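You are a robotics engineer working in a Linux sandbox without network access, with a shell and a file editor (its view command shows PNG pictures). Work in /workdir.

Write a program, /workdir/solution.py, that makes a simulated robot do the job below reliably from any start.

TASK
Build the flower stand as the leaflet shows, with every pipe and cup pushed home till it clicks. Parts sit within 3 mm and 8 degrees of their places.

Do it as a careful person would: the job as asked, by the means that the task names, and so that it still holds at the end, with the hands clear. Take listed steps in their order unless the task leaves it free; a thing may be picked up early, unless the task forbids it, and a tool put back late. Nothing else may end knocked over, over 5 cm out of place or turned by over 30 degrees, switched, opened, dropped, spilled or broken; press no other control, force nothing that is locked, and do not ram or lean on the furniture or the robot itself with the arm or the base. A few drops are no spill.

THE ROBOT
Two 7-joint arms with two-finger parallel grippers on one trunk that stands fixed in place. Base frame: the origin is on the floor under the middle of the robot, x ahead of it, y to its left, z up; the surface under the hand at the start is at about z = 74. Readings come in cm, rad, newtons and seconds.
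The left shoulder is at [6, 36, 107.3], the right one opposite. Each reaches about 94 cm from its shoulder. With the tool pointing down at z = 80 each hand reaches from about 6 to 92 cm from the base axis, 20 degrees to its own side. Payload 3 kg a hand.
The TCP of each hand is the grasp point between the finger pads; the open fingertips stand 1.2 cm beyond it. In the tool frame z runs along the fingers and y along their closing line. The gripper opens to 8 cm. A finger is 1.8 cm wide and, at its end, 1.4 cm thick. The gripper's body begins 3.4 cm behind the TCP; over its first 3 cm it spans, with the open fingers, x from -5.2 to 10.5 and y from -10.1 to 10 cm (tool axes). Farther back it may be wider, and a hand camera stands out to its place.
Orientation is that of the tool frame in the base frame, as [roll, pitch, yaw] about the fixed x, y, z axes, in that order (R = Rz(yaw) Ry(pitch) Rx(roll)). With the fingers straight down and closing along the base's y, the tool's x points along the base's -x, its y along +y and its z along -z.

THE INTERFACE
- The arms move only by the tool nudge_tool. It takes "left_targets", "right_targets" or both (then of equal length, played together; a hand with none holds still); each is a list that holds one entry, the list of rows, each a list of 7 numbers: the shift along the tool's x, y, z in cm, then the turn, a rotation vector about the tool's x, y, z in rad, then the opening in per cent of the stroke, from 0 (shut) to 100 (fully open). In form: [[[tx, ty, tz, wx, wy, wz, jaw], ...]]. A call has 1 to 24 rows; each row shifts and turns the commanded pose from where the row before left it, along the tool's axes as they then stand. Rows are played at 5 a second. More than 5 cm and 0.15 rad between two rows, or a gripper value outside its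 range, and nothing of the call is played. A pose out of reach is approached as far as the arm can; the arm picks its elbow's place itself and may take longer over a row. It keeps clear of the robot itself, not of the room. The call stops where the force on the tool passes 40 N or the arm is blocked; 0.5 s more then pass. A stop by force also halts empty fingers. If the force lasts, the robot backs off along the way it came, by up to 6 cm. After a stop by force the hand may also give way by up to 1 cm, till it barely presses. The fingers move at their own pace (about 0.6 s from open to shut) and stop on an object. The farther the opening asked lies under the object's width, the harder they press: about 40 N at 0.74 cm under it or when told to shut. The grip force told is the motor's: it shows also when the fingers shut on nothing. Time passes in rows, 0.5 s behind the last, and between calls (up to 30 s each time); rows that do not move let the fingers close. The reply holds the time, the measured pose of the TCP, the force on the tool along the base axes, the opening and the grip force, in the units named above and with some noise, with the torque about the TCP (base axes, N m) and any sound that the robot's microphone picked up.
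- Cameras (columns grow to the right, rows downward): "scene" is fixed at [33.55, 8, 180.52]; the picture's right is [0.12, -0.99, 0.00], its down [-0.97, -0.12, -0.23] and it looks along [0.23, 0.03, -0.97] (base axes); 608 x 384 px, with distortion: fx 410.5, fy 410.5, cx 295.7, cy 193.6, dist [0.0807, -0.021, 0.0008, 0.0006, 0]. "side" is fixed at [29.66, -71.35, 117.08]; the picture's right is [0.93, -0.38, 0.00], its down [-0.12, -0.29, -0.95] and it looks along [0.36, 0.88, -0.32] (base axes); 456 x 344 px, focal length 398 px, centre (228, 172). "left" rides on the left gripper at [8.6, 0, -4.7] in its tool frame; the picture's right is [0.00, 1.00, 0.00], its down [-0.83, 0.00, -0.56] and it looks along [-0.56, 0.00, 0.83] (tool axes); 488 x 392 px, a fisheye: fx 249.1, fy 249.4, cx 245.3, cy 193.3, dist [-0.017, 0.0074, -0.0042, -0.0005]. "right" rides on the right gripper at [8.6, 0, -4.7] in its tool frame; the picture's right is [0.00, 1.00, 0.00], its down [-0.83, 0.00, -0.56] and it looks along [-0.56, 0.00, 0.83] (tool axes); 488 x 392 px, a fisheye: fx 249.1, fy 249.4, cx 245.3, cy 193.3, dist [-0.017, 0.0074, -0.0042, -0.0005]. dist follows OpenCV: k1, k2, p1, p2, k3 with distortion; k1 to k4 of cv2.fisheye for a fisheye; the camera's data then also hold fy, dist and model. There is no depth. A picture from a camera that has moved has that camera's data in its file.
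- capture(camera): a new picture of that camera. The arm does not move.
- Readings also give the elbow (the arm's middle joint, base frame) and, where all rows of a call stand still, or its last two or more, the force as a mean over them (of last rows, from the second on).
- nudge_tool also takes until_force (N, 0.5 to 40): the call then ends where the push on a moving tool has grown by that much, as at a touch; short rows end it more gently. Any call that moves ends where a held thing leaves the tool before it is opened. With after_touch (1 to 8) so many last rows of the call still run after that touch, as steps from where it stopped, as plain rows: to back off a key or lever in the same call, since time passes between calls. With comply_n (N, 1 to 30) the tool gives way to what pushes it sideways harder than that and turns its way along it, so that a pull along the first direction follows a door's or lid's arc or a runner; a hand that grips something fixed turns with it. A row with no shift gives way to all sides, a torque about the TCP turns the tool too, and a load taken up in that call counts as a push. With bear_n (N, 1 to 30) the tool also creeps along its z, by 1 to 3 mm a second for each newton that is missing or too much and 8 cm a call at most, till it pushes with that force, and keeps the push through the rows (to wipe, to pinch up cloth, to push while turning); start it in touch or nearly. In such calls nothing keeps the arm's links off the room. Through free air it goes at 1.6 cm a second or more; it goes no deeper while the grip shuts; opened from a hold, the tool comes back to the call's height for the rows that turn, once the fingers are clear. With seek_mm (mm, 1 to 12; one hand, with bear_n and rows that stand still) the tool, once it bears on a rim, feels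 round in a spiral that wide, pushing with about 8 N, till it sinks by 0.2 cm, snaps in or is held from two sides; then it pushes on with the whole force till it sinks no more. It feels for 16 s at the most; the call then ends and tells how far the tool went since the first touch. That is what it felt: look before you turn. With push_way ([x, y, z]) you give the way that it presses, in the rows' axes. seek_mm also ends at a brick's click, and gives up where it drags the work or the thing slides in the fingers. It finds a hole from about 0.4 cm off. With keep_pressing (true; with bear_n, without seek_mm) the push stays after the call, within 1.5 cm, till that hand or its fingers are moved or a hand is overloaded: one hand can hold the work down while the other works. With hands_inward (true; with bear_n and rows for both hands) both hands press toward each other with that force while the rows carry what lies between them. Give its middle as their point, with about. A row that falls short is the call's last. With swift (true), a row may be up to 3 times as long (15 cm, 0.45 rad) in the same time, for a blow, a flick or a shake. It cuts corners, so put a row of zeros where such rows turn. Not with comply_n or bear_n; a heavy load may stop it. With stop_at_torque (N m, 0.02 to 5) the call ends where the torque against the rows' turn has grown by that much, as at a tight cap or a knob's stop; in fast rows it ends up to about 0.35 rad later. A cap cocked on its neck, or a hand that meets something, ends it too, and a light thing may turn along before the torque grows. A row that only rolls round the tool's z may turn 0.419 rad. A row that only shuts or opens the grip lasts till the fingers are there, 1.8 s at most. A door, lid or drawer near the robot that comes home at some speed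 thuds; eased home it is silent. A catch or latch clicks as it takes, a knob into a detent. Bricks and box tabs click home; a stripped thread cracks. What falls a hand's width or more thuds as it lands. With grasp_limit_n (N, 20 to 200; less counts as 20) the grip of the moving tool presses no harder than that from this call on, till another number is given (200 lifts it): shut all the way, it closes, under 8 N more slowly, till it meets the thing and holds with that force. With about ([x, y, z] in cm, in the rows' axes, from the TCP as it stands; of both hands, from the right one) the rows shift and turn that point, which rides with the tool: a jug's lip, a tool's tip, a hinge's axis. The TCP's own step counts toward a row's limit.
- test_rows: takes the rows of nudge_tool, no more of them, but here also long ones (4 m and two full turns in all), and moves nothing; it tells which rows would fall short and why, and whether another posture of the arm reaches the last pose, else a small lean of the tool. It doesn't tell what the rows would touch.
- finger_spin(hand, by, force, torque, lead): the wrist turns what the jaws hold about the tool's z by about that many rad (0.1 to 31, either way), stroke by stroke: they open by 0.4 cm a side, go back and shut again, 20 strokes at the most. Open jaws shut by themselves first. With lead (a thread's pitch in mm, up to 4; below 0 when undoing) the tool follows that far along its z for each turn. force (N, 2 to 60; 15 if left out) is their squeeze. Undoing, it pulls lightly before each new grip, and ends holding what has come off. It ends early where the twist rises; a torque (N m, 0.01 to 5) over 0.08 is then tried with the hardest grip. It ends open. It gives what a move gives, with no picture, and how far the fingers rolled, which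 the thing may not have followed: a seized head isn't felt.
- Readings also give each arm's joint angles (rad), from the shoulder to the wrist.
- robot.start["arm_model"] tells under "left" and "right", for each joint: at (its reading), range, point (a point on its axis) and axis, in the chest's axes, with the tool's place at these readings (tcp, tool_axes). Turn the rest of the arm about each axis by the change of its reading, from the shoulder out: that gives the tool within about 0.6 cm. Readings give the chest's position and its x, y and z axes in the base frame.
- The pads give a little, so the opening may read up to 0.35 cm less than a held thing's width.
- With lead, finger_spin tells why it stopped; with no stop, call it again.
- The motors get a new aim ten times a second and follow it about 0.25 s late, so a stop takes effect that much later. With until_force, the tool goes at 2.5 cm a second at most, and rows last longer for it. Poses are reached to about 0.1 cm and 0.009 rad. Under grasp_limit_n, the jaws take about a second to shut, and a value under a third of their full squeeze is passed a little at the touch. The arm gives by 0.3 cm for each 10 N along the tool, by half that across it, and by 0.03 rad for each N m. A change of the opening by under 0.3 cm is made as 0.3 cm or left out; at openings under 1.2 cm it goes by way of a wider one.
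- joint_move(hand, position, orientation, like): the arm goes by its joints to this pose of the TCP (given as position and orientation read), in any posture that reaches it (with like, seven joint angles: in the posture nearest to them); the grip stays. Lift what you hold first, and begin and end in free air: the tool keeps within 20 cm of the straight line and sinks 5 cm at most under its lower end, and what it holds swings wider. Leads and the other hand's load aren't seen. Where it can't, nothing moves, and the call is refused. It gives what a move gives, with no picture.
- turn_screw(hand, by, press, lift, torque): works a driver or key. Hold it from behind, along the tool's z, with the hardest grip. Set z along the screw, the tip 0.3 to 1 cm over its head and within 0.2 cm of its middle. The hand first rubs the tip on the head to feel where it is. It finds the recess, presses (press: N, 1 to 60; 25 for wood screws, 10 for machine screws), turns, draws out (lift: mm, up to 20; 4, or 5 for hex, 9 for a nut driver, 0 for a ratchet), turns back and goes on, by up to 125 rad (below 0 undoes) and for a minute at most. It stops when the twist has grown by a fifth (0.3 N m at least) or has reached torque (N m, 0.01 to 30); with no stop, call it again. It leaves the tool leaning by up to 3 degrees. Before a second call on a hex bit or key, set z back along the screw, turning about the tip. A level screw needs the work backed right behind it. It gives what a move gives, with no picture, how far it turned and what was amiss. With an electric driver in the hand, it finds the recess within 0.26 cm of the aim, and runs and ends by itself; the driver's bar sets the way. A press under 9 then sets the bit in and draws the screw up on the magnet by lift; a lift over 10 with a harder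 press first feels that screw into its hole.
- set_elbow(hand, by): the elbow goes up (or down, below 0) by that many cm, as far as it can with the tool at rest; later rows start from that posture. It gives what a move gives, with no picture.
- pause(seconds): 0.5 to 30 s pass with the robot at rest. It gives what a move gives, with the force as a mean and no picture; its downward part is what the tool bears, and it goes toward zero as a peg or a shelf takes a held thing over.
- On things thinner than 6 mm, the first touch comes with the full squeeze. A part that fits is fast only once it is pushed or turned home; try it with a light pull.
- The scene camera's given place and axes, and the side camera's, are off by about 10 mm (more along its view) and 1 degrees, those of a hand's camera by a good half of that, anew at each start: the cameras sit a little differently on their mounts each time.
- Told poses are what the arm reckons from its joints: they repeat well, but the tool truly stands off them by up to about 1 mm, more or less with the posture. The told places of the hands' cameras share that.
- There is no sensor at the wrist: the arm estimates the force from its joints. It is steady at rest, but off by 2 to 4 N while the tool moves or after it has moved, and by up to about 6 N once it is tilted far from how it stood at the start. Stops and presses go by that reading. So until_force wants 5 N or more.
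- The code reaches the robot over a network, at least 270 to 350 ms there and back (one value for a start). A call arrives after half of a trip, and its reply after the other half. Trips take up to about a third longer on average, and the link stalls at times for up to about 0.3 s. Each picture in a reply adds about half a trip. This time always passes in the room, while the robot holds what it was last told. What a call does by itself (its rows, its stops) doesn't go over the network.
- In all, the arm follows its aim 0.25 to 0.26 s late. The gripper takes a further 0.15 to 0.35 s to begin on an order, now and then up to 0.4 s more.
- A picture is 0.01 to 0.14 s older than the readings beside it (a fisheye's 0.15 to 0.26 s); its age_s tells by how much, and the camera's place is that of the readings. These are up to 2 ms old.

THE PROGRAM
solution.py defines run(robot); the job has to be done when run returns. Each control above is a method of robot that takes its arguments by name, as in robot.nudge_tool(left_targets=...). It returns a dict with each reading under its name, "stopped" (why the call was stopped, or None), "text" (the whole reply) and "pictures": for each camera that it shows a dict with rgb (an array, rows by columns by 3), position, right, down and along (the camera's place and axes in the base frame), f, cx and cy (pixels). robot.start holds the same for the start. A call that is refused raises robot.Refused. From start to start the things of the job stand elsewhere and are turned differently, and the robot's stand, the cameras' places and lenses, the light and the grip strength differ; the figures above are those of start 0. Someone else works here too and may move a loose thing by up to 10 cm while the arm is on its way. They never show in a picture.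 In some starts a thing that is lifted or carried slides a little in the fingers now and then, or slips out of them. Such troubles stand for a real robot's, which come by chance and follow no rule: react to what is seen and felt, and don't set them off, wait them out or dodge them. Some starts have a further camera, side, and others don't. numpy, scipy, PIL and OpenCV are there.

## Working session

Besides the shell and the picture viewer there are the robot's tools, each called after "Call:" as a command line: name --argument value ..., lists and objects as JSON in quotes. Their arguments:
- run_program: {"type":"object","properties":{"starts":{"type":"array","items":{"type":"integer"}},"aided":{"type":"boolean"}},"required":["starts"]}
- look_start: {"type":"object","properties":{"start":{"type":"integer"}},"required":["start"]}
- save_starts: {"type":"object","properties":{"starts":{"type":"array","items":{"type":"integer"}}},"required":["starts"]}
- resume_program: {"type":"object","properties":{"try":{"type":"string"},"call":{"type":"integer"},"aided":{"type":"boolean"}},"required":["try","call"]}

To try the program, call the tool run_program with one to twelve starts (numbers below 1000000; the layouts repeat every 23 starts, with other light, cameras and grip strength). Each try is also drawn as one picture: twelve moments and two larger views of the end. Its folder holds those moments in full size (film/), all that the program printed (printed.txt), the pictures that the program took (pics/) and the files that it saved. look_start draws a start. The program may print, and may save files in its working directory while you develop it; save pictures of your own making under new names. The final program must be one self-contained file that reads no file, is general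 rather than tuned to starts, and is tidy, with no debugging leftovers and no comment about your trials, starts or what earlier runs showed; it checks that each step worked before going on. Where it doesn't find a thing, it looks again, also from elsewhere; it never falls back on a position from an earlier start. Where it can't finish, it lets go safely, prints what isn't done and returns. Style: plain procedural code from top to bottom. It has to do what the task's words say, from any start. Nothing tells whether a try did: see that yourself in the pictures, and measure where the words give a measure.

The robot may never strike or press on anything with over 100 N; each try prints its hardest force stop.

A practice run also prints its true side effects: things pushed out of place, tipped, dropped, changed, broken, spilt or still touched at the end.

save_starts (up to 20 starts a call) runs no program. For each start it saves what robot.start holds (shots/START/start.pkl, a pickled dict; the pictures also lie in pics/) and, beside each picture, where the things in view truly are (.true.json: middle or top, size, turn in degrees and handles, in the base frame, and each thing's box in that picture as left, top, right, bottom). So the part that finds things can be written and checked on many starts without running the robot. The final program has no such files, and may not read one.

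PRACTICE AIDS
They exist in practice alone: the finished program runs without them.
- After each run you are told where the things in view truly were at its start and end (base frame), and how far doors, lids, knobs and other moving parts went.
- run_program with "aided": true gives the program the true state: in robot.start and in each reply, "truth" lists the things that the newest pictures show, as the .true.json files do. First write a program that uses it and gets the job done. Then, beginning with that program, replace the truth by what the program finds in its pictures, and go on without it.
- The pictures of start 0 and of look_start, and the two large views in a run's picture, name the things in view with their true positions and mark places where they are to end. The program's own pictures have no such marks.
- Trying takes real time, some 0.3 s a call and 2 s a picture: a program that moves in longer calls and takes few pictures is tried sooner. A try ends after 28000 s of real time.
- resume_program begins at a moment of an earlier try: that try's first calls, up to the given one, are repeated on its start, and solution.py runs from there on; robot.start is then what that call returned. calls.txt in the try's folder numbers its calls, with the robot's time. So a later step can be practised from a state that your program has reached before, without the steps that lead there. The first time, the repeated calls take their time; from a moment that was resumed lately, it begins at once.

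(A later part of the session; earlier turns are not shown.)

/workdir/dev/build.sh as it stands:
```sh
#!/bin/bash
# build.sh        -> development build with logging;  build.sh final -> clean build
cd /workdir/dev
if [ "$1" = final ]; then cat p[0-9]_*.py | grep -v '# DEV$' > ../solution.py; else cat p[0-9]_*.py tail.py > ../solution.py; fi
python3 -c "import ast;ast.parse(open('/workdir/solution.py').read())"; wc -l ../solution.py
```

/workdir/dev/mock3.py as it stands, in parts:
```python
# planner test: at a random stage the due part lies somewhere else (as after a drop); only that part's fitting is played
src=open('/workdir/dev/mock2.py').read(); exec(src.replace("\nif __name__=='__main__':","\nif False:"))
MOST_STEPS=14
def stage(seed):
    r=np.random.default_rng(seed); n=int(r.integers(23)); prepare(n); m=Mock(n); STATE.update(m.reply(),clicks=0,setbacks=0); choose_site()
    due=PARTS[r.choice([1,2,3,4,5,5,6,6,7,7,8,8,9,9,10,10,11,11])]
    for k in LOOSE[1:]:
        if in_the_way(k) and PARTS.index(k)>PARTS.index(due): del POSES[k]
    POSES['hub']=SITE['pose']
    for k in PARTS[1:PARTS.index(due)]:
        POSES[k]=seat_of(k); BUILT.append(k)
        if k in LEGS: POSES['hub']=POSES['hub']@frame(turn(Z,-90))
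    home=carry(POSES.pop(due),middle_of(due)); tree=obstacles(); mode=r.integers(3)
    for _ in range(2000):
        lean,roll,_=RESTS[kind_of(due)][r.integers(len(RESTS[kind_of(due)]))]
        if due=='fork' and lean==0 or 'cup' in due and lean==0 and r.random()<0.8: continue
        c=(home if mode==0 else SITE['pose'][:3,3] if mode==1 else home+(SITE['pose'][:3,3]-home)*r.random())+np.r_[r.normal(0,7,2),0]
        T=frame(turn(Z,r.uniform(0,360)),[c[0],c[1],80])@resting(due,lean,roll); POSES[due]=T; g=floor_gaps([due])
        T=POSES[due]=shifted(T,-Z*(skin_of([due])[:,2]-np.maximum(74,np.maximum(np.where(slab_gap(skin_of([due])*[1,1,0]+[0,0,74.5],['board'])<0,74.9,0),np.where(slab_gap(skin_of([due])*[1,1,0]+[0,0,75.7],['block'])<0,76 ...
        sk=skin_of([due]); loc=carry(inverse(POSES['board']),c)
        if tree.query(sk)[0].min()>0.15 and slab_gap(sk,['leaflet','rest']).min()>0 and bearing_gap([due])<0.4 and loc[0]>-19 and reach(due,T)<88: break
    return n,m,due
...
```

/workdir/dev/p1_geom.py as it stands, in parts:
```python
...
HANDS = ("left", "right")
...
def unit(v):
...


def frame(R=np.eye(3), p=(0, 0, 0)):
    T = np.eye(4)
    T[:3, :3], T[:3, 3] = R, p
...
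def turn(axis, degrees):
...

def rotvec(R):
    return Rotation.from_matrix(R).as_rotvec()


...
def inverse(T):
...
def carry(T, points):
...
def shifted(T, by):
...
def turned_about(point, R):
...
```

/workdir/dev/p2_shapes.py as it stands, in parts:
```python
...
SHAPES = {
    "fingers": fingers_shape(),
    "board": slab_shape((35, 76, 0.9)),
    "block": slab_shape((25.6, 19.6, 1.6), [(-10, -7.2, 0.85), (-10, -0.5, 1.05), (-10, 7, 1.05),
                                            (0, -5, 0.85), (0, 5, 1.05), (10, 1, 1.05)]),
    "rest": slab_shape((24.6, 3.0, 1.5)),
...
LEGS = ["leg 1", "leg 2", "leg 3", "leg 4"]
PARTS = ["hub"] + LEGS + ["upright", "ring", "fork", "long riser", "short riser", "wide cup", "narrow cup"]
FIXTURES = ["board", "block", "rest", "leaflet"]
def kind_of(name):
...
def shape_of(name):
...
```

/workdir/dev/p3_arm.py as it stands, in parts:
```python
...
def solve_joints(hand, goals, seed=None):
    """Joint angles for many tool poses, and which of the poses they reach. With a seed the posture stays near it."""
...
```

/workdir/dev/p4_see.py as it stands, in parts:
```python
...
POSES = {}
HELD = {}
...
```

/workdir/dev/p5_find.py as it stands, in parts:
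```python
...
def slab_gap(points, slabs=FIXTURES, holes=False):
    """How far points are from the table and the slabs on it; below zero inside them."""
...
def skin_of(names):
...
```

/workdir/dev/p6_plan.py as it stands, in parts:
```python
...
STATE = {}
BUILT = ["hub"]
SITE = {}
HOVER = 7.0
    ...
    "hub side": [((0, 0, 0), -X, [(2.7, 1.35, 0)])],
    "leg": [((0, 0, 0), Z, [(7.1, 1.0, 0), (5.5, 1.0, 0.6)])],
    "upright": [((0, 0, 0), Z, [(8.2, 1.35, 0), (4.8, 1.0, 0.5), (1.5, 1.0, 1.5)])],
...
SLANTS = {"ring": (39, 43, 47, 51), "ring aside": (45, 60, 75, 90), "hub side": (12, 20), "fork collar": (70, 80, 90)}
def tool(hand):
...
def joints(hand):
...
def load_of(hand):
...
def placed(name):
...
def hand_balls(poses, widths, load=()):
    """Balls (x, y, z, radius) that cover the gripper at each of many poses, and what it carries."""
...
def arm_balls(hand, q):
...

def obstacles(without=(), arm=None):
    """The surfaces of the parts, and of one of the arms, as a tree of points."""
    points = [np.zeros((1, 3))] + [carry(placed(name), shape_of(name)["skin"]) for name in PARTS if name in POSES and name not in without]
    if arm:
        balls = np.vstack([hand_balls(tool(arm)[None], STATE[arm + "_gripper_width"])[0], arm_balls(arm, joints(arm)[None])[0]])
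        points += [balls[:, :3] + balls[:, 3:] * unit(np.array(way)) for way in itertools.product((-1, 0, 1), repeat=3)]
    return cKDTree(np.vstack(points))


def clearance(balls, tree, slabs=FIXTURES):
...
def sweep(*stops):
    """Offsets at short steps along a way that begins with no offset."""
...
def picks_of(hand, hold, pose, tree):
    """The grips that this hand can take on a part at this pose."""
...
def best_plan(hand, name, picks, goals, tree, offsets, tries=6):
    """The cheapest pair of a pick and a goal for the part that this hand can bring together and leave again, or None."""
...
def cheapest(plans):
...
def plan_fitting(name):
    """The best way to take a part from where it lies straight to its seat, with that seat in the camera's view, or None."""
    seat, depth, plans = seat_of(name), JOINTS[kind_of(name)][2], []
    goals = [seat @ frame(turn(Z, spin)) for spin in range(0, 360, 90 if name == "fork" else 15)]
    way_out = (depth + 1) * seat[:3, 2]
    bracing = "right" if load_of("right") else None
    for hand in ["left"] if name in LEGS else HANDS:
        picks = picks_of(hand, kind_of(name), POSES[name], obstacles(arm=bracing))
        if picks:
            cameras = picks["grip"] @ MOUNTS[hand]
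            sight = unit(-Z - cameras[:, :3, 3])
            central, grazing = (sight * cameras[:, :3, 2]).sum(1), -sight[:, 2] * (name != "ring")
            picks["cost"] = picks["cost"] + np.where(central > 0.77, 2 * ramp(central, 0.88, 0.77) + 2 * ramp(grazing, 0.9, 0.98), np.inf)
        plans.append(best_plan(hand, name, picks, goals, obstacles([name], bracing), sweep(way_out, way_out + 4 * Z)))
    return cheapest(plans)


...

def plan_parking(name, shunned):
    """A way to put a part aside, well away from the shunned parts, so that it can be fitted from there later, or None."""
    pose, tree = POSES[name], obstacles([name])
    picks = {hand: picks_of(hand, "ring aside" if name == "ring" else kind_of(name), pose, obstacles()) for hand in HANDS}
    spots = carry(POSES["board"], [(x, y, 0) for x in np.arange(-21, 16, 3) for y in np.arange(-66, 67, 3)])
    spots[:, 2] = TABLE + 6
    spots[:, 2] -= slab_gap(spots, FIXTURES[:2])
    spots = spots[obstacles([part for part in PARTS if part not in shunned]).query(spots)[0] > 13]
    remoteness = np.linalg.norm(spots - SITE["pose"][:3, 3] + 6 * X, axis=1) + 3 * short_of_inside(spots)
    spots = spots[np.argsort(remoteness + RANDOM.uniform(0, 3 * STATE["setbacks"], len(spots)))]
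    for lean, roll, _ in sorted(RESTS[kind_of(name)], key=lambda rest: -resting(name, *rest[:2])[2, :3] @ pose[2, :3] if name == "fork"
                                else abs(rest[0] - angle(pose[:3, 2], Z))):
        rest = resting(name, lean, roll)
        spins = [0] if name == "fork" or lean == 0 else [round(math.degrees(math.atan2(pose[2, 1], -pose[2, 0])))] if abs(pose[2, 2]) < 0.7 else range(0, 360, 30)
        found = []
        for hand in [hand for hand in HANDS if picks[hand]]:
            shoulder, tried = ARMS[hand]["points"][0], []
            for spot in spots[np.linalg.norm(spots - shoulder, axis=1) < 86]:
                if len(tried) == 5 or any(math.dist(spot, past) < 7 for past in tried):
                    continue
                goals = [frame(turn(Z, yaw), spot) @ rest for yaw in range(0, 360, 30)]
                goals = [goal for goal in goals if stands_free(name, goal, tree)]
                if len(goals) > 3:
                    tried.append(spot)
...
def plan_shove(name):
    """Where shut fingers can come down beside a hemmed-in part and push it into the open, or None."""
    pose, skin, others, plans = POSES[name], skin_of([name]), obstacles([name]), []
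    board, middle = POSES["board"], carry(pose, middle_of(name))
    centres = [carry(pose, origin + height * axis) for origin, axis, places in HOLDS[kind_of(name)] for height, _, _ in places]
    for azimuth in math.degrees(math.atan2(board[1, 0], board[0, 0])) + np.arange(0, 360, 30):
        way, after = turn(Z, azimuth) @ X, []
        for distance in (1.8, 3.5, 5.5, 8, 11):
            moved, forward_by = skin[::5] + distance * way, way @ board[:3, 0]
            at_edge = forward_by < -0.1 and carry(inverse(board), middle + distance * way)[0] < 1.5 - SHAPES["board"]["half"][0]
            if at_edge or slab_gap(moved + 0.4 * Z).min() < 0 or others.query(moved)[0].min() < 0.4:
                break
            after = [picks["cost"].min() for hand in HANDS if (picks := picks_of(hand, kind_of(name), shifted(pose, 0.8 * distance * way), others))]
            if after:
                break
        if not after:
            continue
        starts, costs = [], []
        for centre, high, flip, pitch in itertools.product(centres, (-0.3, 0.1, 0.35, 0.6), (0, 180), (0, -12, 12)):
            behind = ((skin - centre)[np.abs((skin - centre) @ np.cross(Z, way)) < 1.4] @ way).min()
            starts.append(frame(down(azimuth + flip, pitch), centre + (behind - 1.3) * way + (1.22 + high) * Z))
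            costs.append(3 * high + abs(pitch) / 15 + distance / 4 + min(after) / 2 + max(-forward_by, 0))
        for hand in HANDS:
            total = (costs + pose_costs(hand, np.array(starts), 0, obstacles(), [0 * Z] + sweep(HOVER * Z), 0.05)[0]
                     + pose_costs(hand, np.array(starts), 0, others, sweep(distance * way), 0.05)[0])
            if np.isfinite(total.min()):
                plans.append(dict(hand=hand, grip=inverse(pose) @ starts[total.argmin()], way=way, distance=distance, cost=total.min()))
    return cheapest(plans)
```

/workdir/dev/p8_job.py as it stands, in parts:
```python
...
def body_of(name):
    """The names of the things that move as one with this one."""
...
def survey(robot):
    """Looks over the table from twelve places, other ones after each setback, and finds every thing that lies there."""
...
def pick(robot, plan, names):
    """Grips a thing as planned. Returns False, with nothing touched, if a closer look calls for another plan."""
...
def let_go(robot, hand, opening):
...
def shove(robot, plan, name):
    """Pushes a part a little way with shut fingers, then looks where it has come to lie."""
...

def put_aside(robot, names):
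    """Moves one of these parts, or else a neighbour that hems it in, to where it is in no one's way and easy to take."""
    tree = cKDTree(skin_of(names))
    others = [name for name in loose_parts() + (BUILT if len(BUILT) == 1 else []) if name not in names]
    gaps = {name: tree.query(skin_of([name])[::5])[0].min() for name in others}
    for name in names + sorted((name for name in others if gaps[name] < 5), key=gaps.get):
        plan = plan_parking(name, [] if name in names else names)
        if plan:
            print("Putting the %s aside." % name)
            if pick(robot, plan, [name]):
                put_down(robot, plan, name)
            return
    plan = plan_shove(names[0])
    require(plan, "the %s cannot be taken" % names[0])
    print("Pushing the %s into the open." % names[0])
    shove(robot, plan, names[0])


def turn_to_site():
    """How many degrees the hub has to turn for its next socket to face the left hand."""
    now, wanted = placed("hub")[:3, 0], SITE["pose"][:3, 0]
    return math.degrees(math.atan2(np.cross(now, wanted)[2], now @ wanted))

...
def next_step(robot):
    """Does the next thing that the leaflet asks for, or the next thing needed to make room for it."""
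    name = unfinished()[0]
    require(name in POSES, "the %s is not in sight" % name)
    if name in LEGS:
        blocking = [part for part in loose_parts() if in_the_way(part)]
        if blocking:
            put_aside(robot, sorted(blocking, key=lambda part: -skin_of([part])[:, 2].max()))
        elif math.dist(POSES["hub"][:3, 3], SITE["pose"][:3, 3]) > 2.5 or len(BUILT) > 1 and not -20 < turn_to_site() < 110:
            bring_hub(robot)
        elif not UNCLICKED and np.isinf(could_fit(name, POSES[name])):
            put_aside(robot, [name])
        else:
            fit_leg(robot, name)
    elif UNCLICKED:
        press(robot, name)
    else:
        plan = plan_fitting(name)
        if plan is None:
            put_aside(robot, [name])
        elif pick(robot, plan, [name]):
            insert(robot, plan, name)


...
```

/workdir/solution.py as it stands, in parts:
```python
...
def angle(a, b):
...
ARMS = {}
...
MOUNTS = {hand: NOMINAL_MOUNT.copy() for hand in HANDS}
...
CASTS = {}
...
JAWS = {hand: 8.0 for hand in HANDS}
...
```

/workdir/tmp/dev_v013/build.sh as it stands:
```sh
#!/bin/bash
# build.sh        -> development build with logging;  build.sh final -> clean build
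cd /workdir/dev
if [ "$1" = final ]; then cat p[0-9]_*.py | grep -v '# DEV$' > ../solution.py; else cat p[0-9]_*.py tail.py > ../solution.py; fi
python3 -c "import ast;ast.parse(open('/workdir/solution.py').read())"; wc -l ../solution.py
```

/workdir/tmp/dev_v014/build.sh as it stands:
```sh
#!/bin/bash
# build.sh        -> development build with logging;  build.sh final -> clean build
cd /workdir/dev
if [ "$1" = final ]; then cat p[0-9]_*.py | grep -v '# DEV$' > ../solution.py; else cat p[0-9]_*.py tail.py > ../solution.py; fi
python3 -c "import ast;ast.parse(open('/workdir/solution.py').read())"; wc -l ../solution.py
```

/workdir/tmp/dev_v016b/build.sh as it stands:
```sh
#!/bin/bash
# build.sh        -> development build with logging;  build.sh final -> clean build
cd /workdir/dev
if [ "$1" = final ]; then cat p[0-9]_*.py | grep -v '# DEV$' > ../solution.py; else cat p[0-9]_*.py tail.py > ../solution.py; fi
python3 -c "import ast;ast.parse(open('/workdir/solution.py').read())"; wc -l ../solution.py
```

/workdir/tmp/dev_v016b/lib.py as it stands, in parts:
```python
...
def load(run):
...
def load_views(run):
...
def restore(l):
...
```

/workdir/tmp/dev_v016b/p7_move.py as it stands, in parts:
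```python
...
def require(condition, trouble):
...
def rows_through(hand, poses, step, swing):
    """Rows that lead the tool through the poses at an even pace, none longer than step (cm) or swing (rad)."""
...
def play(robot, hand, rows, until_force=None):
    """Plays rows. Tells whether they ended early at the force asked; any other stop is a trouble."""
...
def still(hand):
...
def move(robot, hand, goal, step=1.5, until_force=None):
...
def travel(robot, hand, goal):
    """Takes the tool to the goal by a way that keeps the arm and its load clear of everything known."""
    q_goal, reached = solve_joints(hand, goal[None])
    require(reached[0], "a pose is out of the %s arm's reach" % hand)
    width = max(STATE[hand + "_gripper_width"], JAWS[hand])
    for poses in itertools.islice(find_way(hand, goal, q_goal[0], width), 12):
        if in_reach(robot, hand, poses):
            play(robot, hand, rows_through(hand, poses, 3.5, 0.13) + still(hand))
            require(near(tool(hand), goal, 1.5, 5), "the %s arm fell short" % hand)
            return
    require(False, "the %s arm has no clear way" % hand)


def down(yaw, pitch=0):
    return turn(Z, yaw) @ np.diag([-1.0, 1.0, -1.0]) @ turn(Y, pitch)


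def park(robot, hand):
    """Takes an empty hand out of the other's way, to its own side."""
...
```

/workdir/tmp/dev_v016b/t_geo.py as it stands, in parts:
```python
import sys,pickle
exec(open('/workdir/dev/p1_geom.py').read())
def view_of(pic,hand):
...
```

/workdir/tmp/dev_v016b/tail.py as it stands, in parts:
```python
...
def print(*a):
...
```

```bash
cd /workdir; pkill -f mock3.py; cat tmp/m1.txt tmp/m2.txt | grep -v ' ok ' | cut -c1-100 | tail -n +14; cat tmp/m1.txt tmp/m2.txt | wc -l; cp tmp/m1.txt tmp/m1_old.txt; cp tmp/m2.txt tmp/m2_old.txt
python3 - <<'EOF'
def sub(p,*pairs):
    p='/workdir/dev/'+p; s=open(p).read()
    for a,b in pairs:
        assert s.count(a)==1,(a,s.count(a))
        s=s.replace(a,b)
    open(p,'w').write(s)
sub('p6_plan.py',
('''def obstacles(without=(), arm=None):
    """The surfaces of the parts, and of one of the arms, as a tree of points."""
    points = [np.zeros((1, 3))] + [carry(placed(name), shape_of(name)["skin"]) for name in PARTS if name in POSES and name not in without]
    if arm:
        balls = np.vstack([hand_balls(tool(arm)[None], STATE[arm + "_gripper_width"])[0], arm_balls(arm, joints(arm)[None])[0]])
        points += [balls[:, :3] + balls[:, 3:] * unit(np.array(way)) for way in itertools.product((-1, 0, 1), repeat=3)]
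    return cKDTree(np.vstack(points))
''','''def obstacles(without=(), arm=None, poses=None):
    """The surfaces of the parts, and of one of the arms as it stands or at other tool poses, as a tree of points."""
    points = [np.zeros((1, 3))] + [carry(placed(name), shape_of(name)["skin"]) for name in PARTS if name in POSES and name not in without]
    if arm:
        poses, q = (tool(arm)[None], joints(arm)[None]) if poses is None else (poses, solve_joints(arm, poses)[0])
        balls = np.vstack([*hand_balls(poses, STATE[arm + "_gripper_width"]), *arm_balls(arm, q)])
        points += [balls[:, :3] + balls[:, 3:] * unit(np.array(way)) for way in itertools.product((-1, 0, 1), repeat=3)]
    return cKDTree(np.vstack(points))
'''),
('''    bracing = "right" if load_of("right") else None
    for hand in ["left"] if name in LEGS else HANDS:
        picks = picks_of(hand, kind_of(name), POSES[name], obstacles(arm=bracing))
''','''    bracing = ("right", None if "hub" in HELD else POSES["hub"] @ BRACES) if name in LEGS else ()
    for hand in ["left"] if name in LEGS else HANDS:
        picks = picks_of(hand, kind_of(name), POSES[name], obstacles([], *bracing))
'''),
('obstacles([name], bracing), sweep(way_out','obstacles([name], *bracing), sweep(way_out'),
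)
EOF
grep -n "hub side" dev/*.py | head; grep -h "pick hub right" runs/017_start23[25]/notes.txt | cut -c1-150 | tail -8
```

```text
142 L0 FAIL leg 1 r=5 lean 89 at [69. 15. 77.] cpu 14 le.3.5 > hu:0.9 [Setback: the left hand cannot
124
dev/p6_plan.py:26:    "hub side": [((0, 0, 0), -X, [(2.7, 1.35, 0)])],
dev/p6_plan.py:38:SLANTS = {"ring": (39, 43, 47, 51), "ring aside": (45, 60, 75, 90), "hub side": (12, 20), "fork collar": (70, 80, 90)}
dev/p6_plan.py:119:    rows, flips = [], (-1,) if hold == "hub side" else (1, -1)
dev/p8_job.py:418:    brace = best_plan("right", "hub", picks_of("right", "hub side", POSES["hub"], obstacles()), [shifted(SITE["pose"], RAISED * Z)],
 306 v31 pick hub right 1.37 [73.13  7.77 76.95] 19.92 [75.17  5.19 77.48] 20.0
 374 v37 pick hub right 1.65 [73.23  8.61 77.55] 20.37 [75.17  5.19 78.08] 20.0
 445 v43 pick hub right 1.63 [73.29  8.69 77.54] 19.87 [75.16  5.19 78.08] 20.0
 172 v22 pick hub right 0.31 [58.07  8.49 79.94] 0.28 [63.11 -3.07 79.82] 0.0
 201 v25 pick hub right 0.95 [63.13 -5.78 76.9 ] 11.86 [63.11 -5.85 77.42] 12.0
 256 v31 pick hub right 1.2 [60.55 -4.04 76.92] 11.96 [63.11 -5.85 77.42] 12.01
 323 v37 pick hub right 1.2 [60.38 -3.09 76.94] 11.89 [63.11 -5.85 77.42] 12.01
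 389 v43 pick hub right 1.19 [60.36 -2.98 76.97] 11.82 [63.11 -5.85 77.42] 12.0
```

```bash
cd /workdir; python3 - <<'EOF'
def sub(p,*pairs):
    p='/workdir/dev/'+p; s=open(p).read()
    for a,b in pairs:
        assert s.count(a)==1,(a,s.count(a))
        s=s.replace(a,b)
    open(p,'w').write(s)
DOWN='''def down(yaw, pitch=0):
    return turn(Z, yaw) @ np.diag([-1.0, 1.0, -1.0]) @ turn(Y, pitch)


'''
sub('p7_move.py',(DOWN,''))
sub('p1_geom.py',('def rotvec(R):',DOWN+'def rotvec(R):'))
sub('p6_plan.py',
('''    "leg": [((0, 0, 0), Z, [(7.1''','''    "stand": [((0, 0, 0), axis, [(7.3, 1.0, 0), (8.9, 1.0, 0.3)]) for axis in (X, Y, -X, -Y)],
    "leg": [((0, 0, 0), Z, [(7.1'''),
('''SLANTS = {"ring": (39, 43, 47, 51), "ring aside": (45, 60, 75, 90), "hub side": (12, 20), "fork collar": (70, 80, 90)}
''','''SLANTS = {"ring": (39, 43, 47, 51), "ring aside": (45, 60, 75, 90), "hub side": (12, 20), "fork collar": (70, 80, 90)}
BRACES = np.array([frame(down(0, -slant), -2.7 * X) for slant in SLANTS["hub side"]])
'''),
('''def plan_parking(name, shunned):''','''def picks_aside(name, pose, tree):
    """For each hand that can take a part at this pose at all, its grips."""
    picks = {hand: picks_of(hand, "ring aside" if name == "ring" else kind_of(name), pose, tree) for hand in HANDS}
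    return {hand: picks[hand] for hand in HANDS if picks[hand]}


def plan_parking(name, shunned):'''),
('''    pose, tree = POSES[name], obstacles([name])
    picks = {hand: picks_of(hand, "ring aside" if name == "ring" else kind_of(name), pose, obstacles()) for hand in HANDS}
''','''    pose, tree, picks = POSES[name], obstacles([name]), picks_aside(name, POSES[name], obstacles())
'''),
('''    remoteness =''','''    if name in LEGS:
        spots = spots[carry(inverse(SITE["pose"]), spots)[:, 0] > 0]
    remoteness ='''),
('''        for hand in [hand for hand in HANDS if picks[hand]]:''','''        for hand in picks:'''),
('''            after = [picks["cost"].min() for hand in HANDS if (picks := picks_of(hand, kind_of(name), shifted(pose, 0.8 * distance * way), others))]
''','''            after = [picks["cost"].min() for picks in picks_aside(name, shifted(pose, 0.8 * distance * way), others).values()]
'''),
)
open('/workdir/dev/p6_plan.py','a').write('''

def plan_sliding(name):
    """How the stand can be slid along the board by a leg, just so far that a part beside it can be taken, or None."""
    known, hub, board, others = dict(POSES), POSES["hub"], POSES["board"], obstacles(BUILT)
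    if len(BUILT) <= len(LEGS) or picks_aside(name, POSES[name], obstacles()) or not picks_aside(name, POSES[name], others):
        return None
    legs, picks = skin_of(LEGS)[::7], {hand: picks_of(hand, "stand", hub, obstacles()) for hand in HANDS}
    moves = itertools.product(range(-8, 9, 2), range(-12, 13, 3), (0, -20, 20, -40, 40))
    for x, y, spin in sorted(moves, key=lambda move: math.hypot(*move[:2]) + abs(move[2]) / 8):
        way = [shifted(turned_about(hub[:3, 3], turn(Z, t * spin)), t * board[:3, :3] @ [x, y, 0]) for t in np.linspace(0.125, 1, 8)]
        swept = np.array([carry(step, legs) for step in way])
        on_board = (np.abs(carry(inverse(board), swept[-1])[:, :2]) < SHAPES["board"]["half"][:2]).all()
        if on_board and slab_gap(swept, FIXTURES[1:]).min() > 0.8 and others.query(swept)[0].min() > 0.4:
            POSES.update({part: way[-2] @ known[part] for part in BUILT})
            freed = picks_aside(name, POSES[name], obstacles())
            POSES.update(known)
            plan = freed and cheapest(best_plan(hand, "hub", picks[hand], [way[-1] @ hub], others, sweep(HOVER * Z)) for hand in HANDS)
            if plan and clearance(hand_balls(way @ hub @ plan["grip"], plan["width"]), others).min() > 0.3:
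                return dict(plan, way=way)
    return None
''')
sub('p8_job.py',
('''def put_aside(robot, names):
    """Moves one of these parts, or else a neighbour that hems it in, to where it is in no one's way and easy to take."""''',
'''def slide_stand(robot, plan):
    """Draws the stand along the board by a leg, then looks how everything lies."""
    hand = plan["hand"]
    if pick(robot, plan, body_of("hub")):
        play(robot, hand, rows_through(hand, [step @ tool(hand) for step in plan["way"]], 0.3, 0.03) + still(hand), 20)
        let_go(robot, hand, plan["opening"])
        survey(robot)


def put_aside(robot, names):
    """Moves one of these parts, or else what hems it in, to where it is in no one's way and easy to take."""'''),
('''    plan = plan_shove(names[0])
    require(plan, "the %s cannot be taken" % names[0])
    print("Pushing the %s into the open." % names[0])
    shove(robot, plan, names[0])
''','''    plan = plan_shove(names[0])
    if plan:
        print("Pushing the %s into the open." % names[0])
        shove(robot, plan, names[0])
    else:
        plan = plan_sliding(names[0])
        require(plan, "the %s cannot be taken" % names[0])
        print("Sliding the stand away from the %s." % names[0])
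        slide_stand(robot, plan)
'''))
EOF
export OMP_NUM_THREADS=1
(python3 dev/mock3.py 25 29 36 42 43 57 65 > tmp/m1.txt 2>&1; python3 dev/mock2.py 97 >> tmp/m1.txt 2>&1 ) & python3 dev/mock3.py 102 110 111 119 127 142 > tmp/m2.txt 2>&1; wait; cat tmp/m1.txt tmp/m2.txt | cut -c1-260
```

```text
25 L11 ok leg 3 r=9 lean 89 at [64. 12. 77.] cpu 6 > >
29 L21 ok leg 1 r=15 lean 89 at [53. 11. 76.] cpu 5 le.2.8 > hu:0.9 le.0.7
36 L8 ok leg 4 r=10 lean 89 at [76.  0. 77.] cpu 8 > >
42 L2 ok short riser r=9 lean 85 at [63. 11. 76.] cpu 18 [Sliding the stand away from the short riser.] [Sliding the stand away from the short riser.] sh.5.6 > sh.1.5
43 L11 FAIL long riser r=12 lean 87 at [83.  3. 76.] cpu 57 [Setback: the long riser cannot be taken.] [Setback: the long riser cannot be taken.] [Setback: the long riser cannot be taken.] [Setback: the long riser cannot be taken.] [Setback: the long riser can
57 L1 ok short riser r=10 lean 85 at [79. -1. 76.] cpu 33 [Sliding the stand away from the short riser.] [Sliding the stand away from the short riser.] [Sliding the stand away from the short riser.] sh:5.6 > sh:0.9
65 L4 ok leg 1 r=14 lean 89 at [70. -6. 77.] cpu 5 le.3.3 > hu:0.9 le.0.9
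97 L3 cpu 194 robot 791 site [-4.  4.] 105 | wi:1.5 > up.3.3 > ri.3.6 > hu:1.0 le.0.7 up.1.4 ri.1.6 [Sliding the stand away from the fork.] [Sliding the stand away from the fork.] [Sliding the stand away from the fork.] [Sliding the stand away from the fork.] 
102 L10 ok leg 3 r=9 lean 89 at [59.  5. 77.] cpu 6 > >
110 L13 FAIL narrow cup r=16 lean 180 at [70.  4. 78.] cpu 112 na:6.7 [Setback: a pose is out of the right arm's reach.] [Setback: the narrow cup cannot be taken.] [Setback: the narrow cup cannot be taken.] [Setback: the narrow cup cannot be taken.] [Setback: 
111 L10 ok leg 3 r=11 lean 89 at [68. 23. 77.] cpu 5 > >
119 L9 FAIL narrow cup r=6 lean 90 at [48.  7. 77.] cpu 116 [Sliding the stand away from the narrow cup.] [Sliding the stand away from the narrow cup.] [Sliding the stand away from the narrow cup.] [Sliding the stand away from the narrow cup.] [Sliding the sta
127 L11 ok leg 2 r=11 lean 89 at [61. 10. 76.] cpu 4 >
142 L0 ok leg 1 r=5 lean 89 at [69. 15. 77.] cpu 4 le.3.3 > hu:0.9 le.0.9
```

```bash
cd /workdir; sed -i 's/0.3, 0.03) + still(hand), 20)/0.3, 0.03) + still(hand), 15)/' dev/p8_job.py; export OMP_NUM_THREADS=1
(python3 dev/mock3.py 42 57 > tmp/m1.txt 2>&1; python3 dev/mock2.py 97 >> tmp/m1.txt 2>&1 ) & python3 dev/mock3.py 119 > tmp/m2.txt 2>&1; timeout 20 python3 dev/mock3.py -v 43 | head -3; cp tmp/a.png tmp/b.png;  timeout 60 python3 dev/mock3.py -v 110 | head; wait; cat tmp/m1.txt tmp/m2.txt | cut -c1-360; python3 -c "
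import cv2,numpy as np
cv2.imwrite('/workdir/tmp/a.png',np.hstack([cv2.imread('/workdir/tmp/%s.png'%k)[:460,100:800] for k in 'ba']))"
```

```text
42 L2 ok short riser r=9 lean 85 at [63. 11. 76.] cpu 11 [Sliding the stand away from the short riser.] sh.4.1 > sh.1.5 [   !! out of reach] [   !! out of reach] [   !! out of reach] [   !! out of reach] [   !! out of reach] [   !! out of reach] [   !! out of reach] [   !! out of reach]
57 L1 ok short riser r=10 lean 85 at [79. -1. 76.] cpu 14 [Sliding the stand away from the short riser.] sh:5.0 > sh:0.9
97 L3 cpu 66 robot 707 ok
119 L9 ok narrow cup r=6 lean 90 at [48.  7. 77.] cpu 10 [Sliding the stand away from the narrow cup.] na:1.9
```

View /workdir/tmp/a.png

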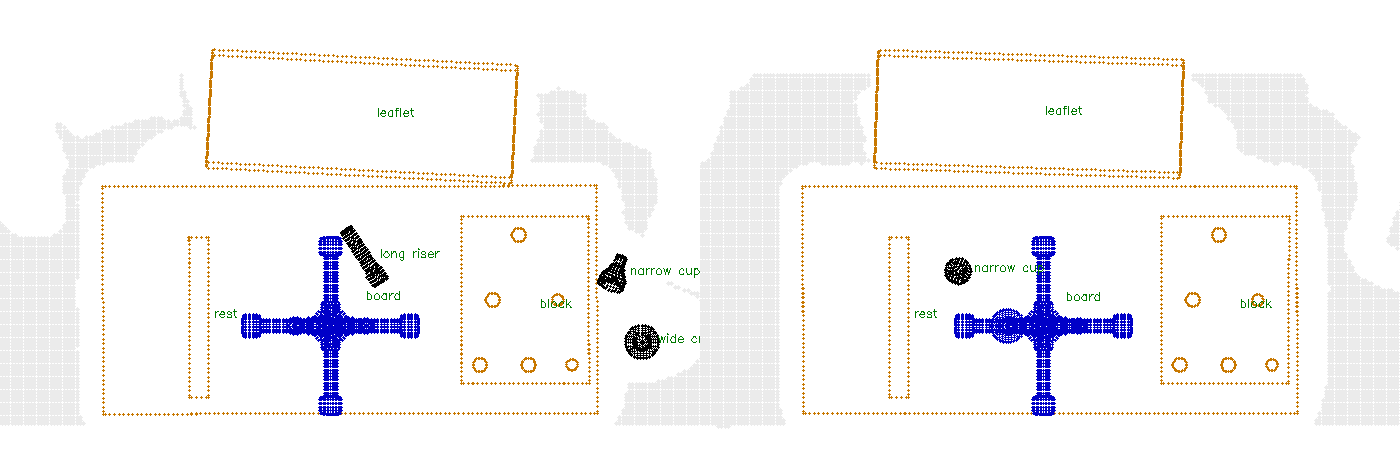

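```bash
cd /workdir; python3 - <<'EOF'
def sub(p,*pairs):
    p='/workdir/dev/'+p; s=open(p).read()
    for a,b in pairs:
        assert s.count(a)==1,(a,s.count(a))
        s=s.replace(a,b)
    open(p,'w').write(s)
sub('p7_move.py',('''    q_goal, reached = solve_joints(hand, goal[None])
''','''    q_goal, reached = solve_joints(hand, goal[None])
    if not reached[0]:
        q_goal, reached = solve_joints(hand, goal[None], solve_joints(hand, shifted(goal, -HOVER * Z)[None])[0])
'''))
EOF
export OMP_NUM_THREADS=1; timeout 200 python3 dev/mock3.py 110 | cut -c1-300; grep -v neighbour runs/017_start246/notes.txt | grep -A14 "askew" | cut -c1-150; head -3 runs/017_start246/calls.txt; tail -12 dev/lib.py
```

```text
110 L13 ok narrow cup r=16 lean 180 at [70.  4. 78.] cpu 87 na:6.7 [   !! out of reach] [   !! out of reach] [   !! out of reach] [   !! out of reach] [   !! out of reach] [   !! out of reach] [   !! out of reach] [   !! out of reach] [   !! out of reach] [   !! out of reach] [   !! out of reach] [ 
 577 v58 askew -0.1
 577 v58   TEXT nudge_tool heard: snap
 582 v58 push fork 2.3 1
 586 v58 pick long riser left 2.42 [ 45.79 -16.28  76.35] 42.75 [ 70.51   8.18 101.33] 45.0
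 590 v59 confirm long riser 0.75 [0.11 0.23 0.  ]
 595 v60 confirm long riser 0.71 [-0.03 -0.04  0.01]
 595 v60 pick correction long riser [ 0.07 -0.05  0.03]
 607 v61 hold long riser 0.8 [-0.02 -0.01 -0.01] [ 0.05  0.2  -0.05]
 607 v61 seat long riser 0.7 [  0.69 210.  ] [70.02  7.36 92.4 ] [-0.01 -0.12  0.02]
 611 v62 hold long riser 0.77 [-0.01 -0.01  0.01] [ 0.06  0.03 -0.06]
 611 v62 seat long riser 0.71 [  0.68 433.  ] [70.02  7.36 92.4 ] [ 0. -0.  0.]
 613 v62 aim long riser [ 0.04 -0.03  2.32] 0.05
 618 v62 probe long riser [-0.01  0.05  0.23] [-1.4 -0.5  3.6] [-1.3  0.5  0.3]
 618 v62   TEXT nudge_tool heard: snap
 622 v62 push long riser 3.9 1
1 0.3 s test_rows
2 1.9 s nudge_tool
3 2.3 s capture
    L=[]
    with open('/workdir/runs/%s/views.pkl'%run,'rb') as f:
        while True:
            try: L.append(pickle.load(f))
            except EOFError: break
    read_arms(pickle.load(open('/workdir/runs/%s/start.pkl'%run,'rb')))
    return L
def restore(l):
    for d,k in ((POSES,'poses'),(HELD,'held'),(MOUNTS,'mounts'),(CASTS,'casts'),(SITE,'site'),(STATE,'state')): d.clear(); d.update(l[k])
    BUILT[:]=l['built']
def view_of(l):
    return make_view(l['hand'],dict(l['picture'],rgb=cv2.imdecode(l['picture']['rgb'],1)),l['state'])
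```

```bash
cd /workdir; export OMP_NUM_THREADS=1; awk '$2>584 && $2<592' runs/017_start246/calls.txt; dev/build.sh; python3 - <<'EOF'
exec(open('/workdir/dev/lib.py').read())
import base64
L=load_views('017_start246'); l=L[59]; st=pickle.load(open('/workdir/runs/017_start246/start.pkl','rb'))
blob=dict(poses=l['poses'],mounts=l['mounts'],casts=l['casts'],site=l['site'],built=l['built'],arms=dict(ARMS),state=l['state'])
open('/workdir/solution.py','a').write('''

import base64
_B = pickle.loads(base64.b64decode(%r))
_survey, _first = survey, [True]
def read_arms(start):
    ARMS.update(_B["arms"]); POSES.update(_B["poses"]); MOUNTS.update(_B["mounts"]); CASTS.update(_B["casts"]); SITE.update(_B["site"]); BUILT[:] = _B["built"]; STATE.update(_B["state"])
    JAWS.update({h: STATE[h + "_gripper_width"] for h in HANDS})
def survey(robot):
    global picks_aside
    if _first and _first.pop():
        real, home = picks_aside, POSES["hub"]
        picks_aside = lambda name, pose, tree: real(name, pose, tree) if tree.n < 8000 or math.dist(POSES["hub"][:3, 3], home[:3, 3]) > 5 and angle(POSES["hub"][:3, 0], home[:3, 0]) > 10 else {}
        plan = plan_sliding("narrow cup")
        picks_aside = real
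        print("slide", plan and plan["hand"], plan and (plan["way"][-1] @ home)[:3].round(2).tolist(), home[:3].round(2).tolist())
        slide_stand(robot, plan)
    else:
        _survey(robot)
''' % base64.b64encode(pickle.dumps(blob)))
restore(l); print(obstacles().n,obstacles(BUILT).n,BUILT)
EOF
```

```text
284 585.5 s nudge_tool
285 586.6 s test_rows
286 590.5 s nudge_tool
287 590.8 s capture
2007 ../solution.py
5010 1080 ['hub', 'leg 1', 'leg 2', 'leg 3', 'leg 4', 'upright', 'ring', 'fork']
```

```bash
cd /workdir; sed -i 's/tree.n < 8000/tree.n < 3000/' solution.py; tail -12 solution.py | cut -c1-150
```

```text
    JAWS.update({h: STATE[h + "_gripper_width"] for h in HANDS})
def survey(robot):
    global picks_aside
    if _first and _first.pop():
        real, home = picks_aside, POSES["hub"]
        picks_aside = lambda name, pose, tree: real(name, pose, tree) if tree.n < 3000 or math.dist(POSES["hub"][:3, 3], home[:3, 3]) > 5 and angle(PO
        plan = plan_sliding("narrow cup")
        picks_aside = real
        print("slide", plan and plan["hand"], plan and (plan["way"][-1] @ home)[:3].round(2).tolist(), home[:3].round(2).tolist())
        slide_stand(robot, plan)
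    else:
        _survey(robot)
```

Call:
resume_program --try "017_start246" --call 286

```text
start 246: the program ran to its end; ended at 1023 s after 243 calls; force stops 0; side effects: none; picture: runs/018_start246/film.png
truly, at the start (base frame, cm): five-way pipe hub middle [62.8, 6.0, 77.7], turned 86.0 degrees; iron ring weight middle [75.1, -1.6, 75.9], turned 156.0 degrees; stand leg middle [54.0, 26.6, 76.6], turned 0.0 degrees; stand leg middle [60.2, 26.6, 76.6], turned 0.0 degrees; stand leg middle [66.4, 26.6, 76.6], turned 0.0 degrees; stand leg middle [72.6, 26.6, 76.6], turned 0.0 degrees; grey upright pipe middle [53.3, -2.6, 76.1], turned 35.0 degrees; pipe fork middle [79.9, -19.8, 78.9], turned -105.0 degrees; long thick riser middle [46.4, -12.1, 75.2], turned 171.0 degrees; short thin riser middle [62.5, -14.8, 75.9], turned 99.0 degrees; wide flower cup middle [49.8, 7.5, 77.5], turned 73.0 degrees; narrow flower cup middle [67.7, -40.8, 75.5], turned -23.0 degrees; notched wooden rest middle [63.3, 23.2, 75.6], turned -90.0 degrees; drilled wooden block middle [66.0, -27.0, 75.7], turned -90.0 degrees; pipe work board middle [66.0, 0.0, 74.4], turned -90.0 degrees
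truly, at the end (base frame, cm): five-way pipe hub middle [64.2, 1.8, 77.7], turned 21.0 degrees; iron ring weight middle [64.2, 1.7, 79.1], turned 11.0 degrees; stand leg middle [71.4, 4.5, 76.6], turned -69.0 degrees; stand leg middle [66.9, -5.4, 76.6], turned -159.0 degrees; stand leg middle [57.0, -1.0, 76.6], turned 111.0 degrees; stand leg middle [61.5, 9.0, 76.6], turned 21.0 degrees; grey upright pipe middle [64.2, 1.8, 83.4], turned -171.0 degrees; pipe fork middle [64.2, 1.9, 90.3], turned -69.0 degrees; long thick riser middle [62.3, 6.9, 97.4], turned 81.0 degrees; short thin riser middle [66.1, -3.4, 95.8], turned -112.0 degrees; wide flower cup middle [62.3, 6.9, 103.1], turned 100.0 degrees; narrow flower cup middle [66.1, -3.4, 99.9], turned 131.0 degrees
590 slide right [[0.94, -0.35, -0.0, 64.07], [0.35, 0.94, 0.0, 1.93], [0.0, -0.0, 1.0, 76.61]] [[1.0, -0.0, -0.0, 70.07], [0.0, 1.0, 0.0, 1.94], [0.0, -0.0, 1.0, 76.59]]
706 Pushing the short riser into the open.
774 Pushing the short riser into the open.
1023 The flower stand is built.
real 873 cpu 41
```

```bash
cd /workdir; dev/build.sh; export OMP_NUM_THREADS=1
(python3 dev/mock3.py $(seq 200 299) > tmp/m1.txt 2>&1 &); (python3 dev/mock3.py $(seq 300 399) > tmp/m2.txt 2>&1 &); sleep 575
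```

```text
2007 ../solution.py
```

```bash
sleep 575
```

```text
(no output)
```

```bash
cd /workdir; sleep 500; cat tmp/m1.txt tmp/m2.txt | grep -v ' ok ' | cut -c1-220; cat tmp/m1.txt tmp/m2.txt | wc -l; cat tmp/m1.txt tmp/m2.txt | grep -c Sliding;  cat tmp/m1.txt tmp/m2.txt | grep -c Pushing; cat tmp/m1.txt tmp/m2.txt | grep -c 'out of reach'
```

```text
229 L12 FAIL wide cup r=14 lean 180 at [73.  0. 78.] cpu 237 [Setback: the wide cup cannot be taken.] [Setback: the wide cup cannot be taken.] [Setback: the wide cup cannot be taken.] [Setback: the wide cup cannot be tak
251 L2 FAIL fork r=10 lean 91 at [81. 15. 76.] cpu 18 [Setback: the fork cannot be taken.] [Setback: the fork cannot be taken.] [Setback: the fork cannot be taken.] [Setback: the fork cannot be taken.] [Setback: the fork
273 L3 FAIL leg 4 r=10 lean 89 at [75. 19. 77.] cpu 10 [Setback: the leg 4 cannot be taken.] [Setback: the leg 4 cannot be taken.] [Setback: the leg 4 cannot be taken.] [Setback: the leg 4 cannot be taken.] [Setback: the
303 L9 FAIL leg 4 r=11 lean 89 at [64.  7. 77.] cpu 15 [Setback: the leg 4 cannot be taken.] [Setback: the leg 4 cannot be taken.] [Setback: the leg 4 cannot be taken.] [Setback: the leg 4 cannot be taken.] [Setback: the
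341 L21 FAIL long riser r=16 lean 87 at [83. 13. 76.] cpu 194 [Setback: the long riser cannot be taken.] [Setback: the long riser cannot be taken.] [Setback: the long riser cannot be taken.] [Setback: the long riser cann
365 L2 FAIL short riser r=7 lean 85 at [72. 17. 76.] cpu 20 [Setback: the short riser cannot be taken.] [Setback: the short riser cannot be taken.] [Setback: the short riser cannot be taken.] [Setback: the short riser ca
371 L21 FAIL upright r=7 lean 87 at [61. 11. 76.] cpu 13 [Setback: the upright cannot be taken.] [Setback: the upright cannot be taken.] [Setback: the upright cannot be taken.] [Setback: the upright cannot be taken.] [Se
372 L13 FAIL short riser r=5 lean 85 at [65. -5. 76.] cpu 14 [Setback: the short riser cannot be taken.] [Setback: the short riser cannot be taken.] [Setback: the short riser cannot be taken.] [Setback: the short riser c
200
4
1
3
```

```bash
cd /workdir; python3 - <<'EOF'
p='/workdir/dev/p6_plan.py'; s=open(p).read()
s=s[:s.index('def plan_sliding(name):')]+'''def plan_sliding(name):
    """How the stand can be slid along the board, just so far that a part beside it can be taken in many more ways, or None."""
    known, hub, board, others = dict(POSES), POSES["hub"], POSES["board"], obstacles(BUILT)

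    def choice(tree):
        return sum(len(picks["cost"]) for picks in picks_aside(name, POSES[name], tree).values())

    needed, skin = 3 * choice(obstacles()) + 1, skin_of(BUILT)[::5]
    picks = {hand: picks_of(hand, "stand" if "upright" in BUILT else "hub", hub, obstacles()) for hand in HANDS}
    least = min(0.4, 0.6 * others.query(skin)[0].min())
    moves = itertools.product(range(-8, 9, 2), range(-12, 13, 3), (0, -20, 20, -40, 40)) if choice(others) >= needed else []
    for x, y, spin in sorted(moves, key=lambda move: math.hypot(*move[:2]) + abs(move[2]) / 8):
        way = [shifted(turned_about(hub[:3, 3], turn(Z, t * spin)), t * board[:3, :3] @ [x, y, 0]) for t in np.linspace(0.125, 1, 8)]
        swept = np.array([carry(step, skin) for step in way])
        on_board = (np.abs(carry(inverse(board), swept[-1])[:, :2]) < SHAPES["board"]["half"][:2] + 0.8).all()
        if on_board and slab_gap(swept, FIXTURES[1:]).min() > 0.8 and others.query(swept, distance_upper_bound=1)[0].min() > least:
            POSES.update({part: way[-2] @ known[part] for part in BUILT})
            freed = choice(obstacles()) >= needed
            POSES.update(known)
            plan = freed and cheapest(best_plan(hand, "hub", picks[hand], [way[-1] @ hub], others, sweep(HOVER * Z)) for hand in HANDS)
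            if plan and clearance(hand_balls(way @ hub @ plan["grip"], plan["width"]), others).min() > 0.3:
                return dict(plan, way=way)
    return None
'''
open(p,'w').write(s)
p='/workdir/dev/p8_job.py'; s=open(p).read()
s=s.replace('"""Draws the stand along the board by a leg, then looks how everything lies."""','"""Draws the stand along the board, then looks how everything lies."""')
open(p,'w').write(s)
EOF
sed -i 's/^MOST_STEPS=14/MOST_STEPS=14; MOST_SETBACKS=1/' dev/mock3.py; export OMP_NUM_THREADS=1
(timeout 560 python3 dev/mock3.py 251 273 303 365 43 42 229 > tmp/m1.txt 2>&1 ) & timeout 560 python3 dev/mock3.py 371 372 57 119 341 > tmp/m2.txt 2>&1; wait; cat tmp/m1.txt tmp/m2.txt | sed 's/\[   !! out of reach\] *//g' | cut -c1-260
```

```text
251 L2 ok fork r=10 lean 91 at [81. 15. 76.] cpu 8 [Sliding the stand away from the fork.] fo.4.8 fo.0.5
273 L3 ok leg 4 r=10 lean 89 at [75. 19. 77.] cpu 10 [Sliding the stand away from the leg 4.] > >
303 L9 ok leg 4 r=11 lean 89 at [64.  7. 77.] cpu 14 [Sliding the stand away from the leg 4.] > >
365 L2 ok short riser r=7 lean 85 at [72. 17. 76.] cpu 11 [Sliding the stand away from the short riser.] sh.6.4 > sh.1.6
43 L11 ok long riser r=12 lean 87 at [83.  3. 76.] cpu 20 [Sliding the stand away from the long riser.] lo:2.0
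42 L2 ok short riser r=9 lean 85 at [63. 11. 76.] cpu 9 [Sliding the stand away from the short riser.] sh.4.1 > sh.1.5 
229 L12 FAIL wide cup r=14 lean 180 at [73.  0. 78.] cpu 92 [Setback: the wide cup cannot be taken.] [Setback: the wide cup cannot be taken.] [Not done: wide cup.]
371 L21 FAIL upright r=7 lean 87 at [61. 11. 76.] cpu 10 [Setback: the upright cannot be taken.] [Setback: the upright cannot be taken.] [Not done: upright.]
372 L13 FAIL short riser r=5 lean 85 at [65. -5. 76.] cpu 6 [Setback: the short riser cannot be taken.] [Setback: the short riser cannot be taken.] [Not done: short riser.]
57 L1 ok short riser r=10 lean 85 at [79. -1. 76.] cpu 11 [Sliding the stand away from the short riser.] sh:5.3 > sh:0.9
119 L9 ok narrow cup r=6 lean 90 at [48.  7. 77.] cpu 8 [Sliding the stand away from the narrow cup.] na:1.9
341 L21 FAIL long riser r=16 lean 87 at [83. 13. 76.] cpu 44 [Setback: the long riser cannot be taken.] [Setback: the long riser cannot be taken.] [Not done: long riser.]
```

```bash
cd /workdir; sed -e "s/r.choice(\[1,2,3,4,5,5,6,6,7,7,8,8,9,9,10,10,11,11\])/r.choice([10,11])/" -e "s/        if due=='fork' and lean==0.*/        lean=180/" -e "s/mode=r.integers(3)/mode=r.choice([0,0,2])/" dev/mock3.py > dev/mock4.py; export OMP_NUM_THREADS=1
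(timeout 570 python3 dev/mock4.py $(seq 0 29) > tmp/m1.txt 2>&1 ) & timeout 570 python3 dev/mock4.py $(seq 30 59) > tmp/m2.txt 2>&1; wait; cat tmp/m1.txt tmp/m2.txt | sed 's/\[   !! out of reach\] */!/g' | cut -c1-150
```

```text
0 L19 ok narrow cup r=22 lean 180 at [ 60. -13.  79.] cpu 84 na.5.3 > na:0.7
1 L10 ok narrow cup r=33 lean 180 at [ 57. -19.  79.] cpu 82 na:5.1 > na:1.2
2 L19 ok wide cup r=29 lean 180 at [ 55. -19.  78.] cpu 76 wi.5.4 > wi:0.7
3 L18 ok wide cup r=35 lean 180 at [ 64. -23.  79.] cpu 69 wi:5.6 > wi:1.6
4 L16 ok narrow cup r=13 lean 180 at [ 75. -11.  78.] cpu 78 na.6.6 > na:0.7
5 L15 ok narrow cup r=16 lean 180 at [ 66. -21.  78.] cpu 71 na:5.1 > na:0.9
6 L10 ok narrow cup r=36 lean 180 at [ 71. -22.  79.] cpu 81 na:5.1 > na:1.2
30 L2 ok wide cup r=27 lean 180 at [ 74. -17.  79.] cpu 71 wi.6.8 > wi.1.2
31 L12 ok narrow cup r=15 lean 180 at [47. 14. 78.] cpu 85 na.8.0 > na:1.9
32 L20 ok wide cup r=19 lean 180 at [ 47. -20.  78.] cpu 72 wi:6.0 > wi:1.6
33 L20 ok wide cup r=8 lean 180 at [ 58. -15.  78.] cpu 67 wi:5.9 > wi:1.7
34 L1 ok wide cup r=21 lean 180 at [52. 17. 78.] cpu 72 wi.5.7 > wi.1.1
35 L2 ok wide cup r=14 lean 180 at [61.  2. 78.] cpu 68 wi.6.5 !> wi.1.2
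36 L8 ok wide cup r=18 lean 180 at [50.  5. 78.] cpu 76 wi:5.8 > wi:1.5
```

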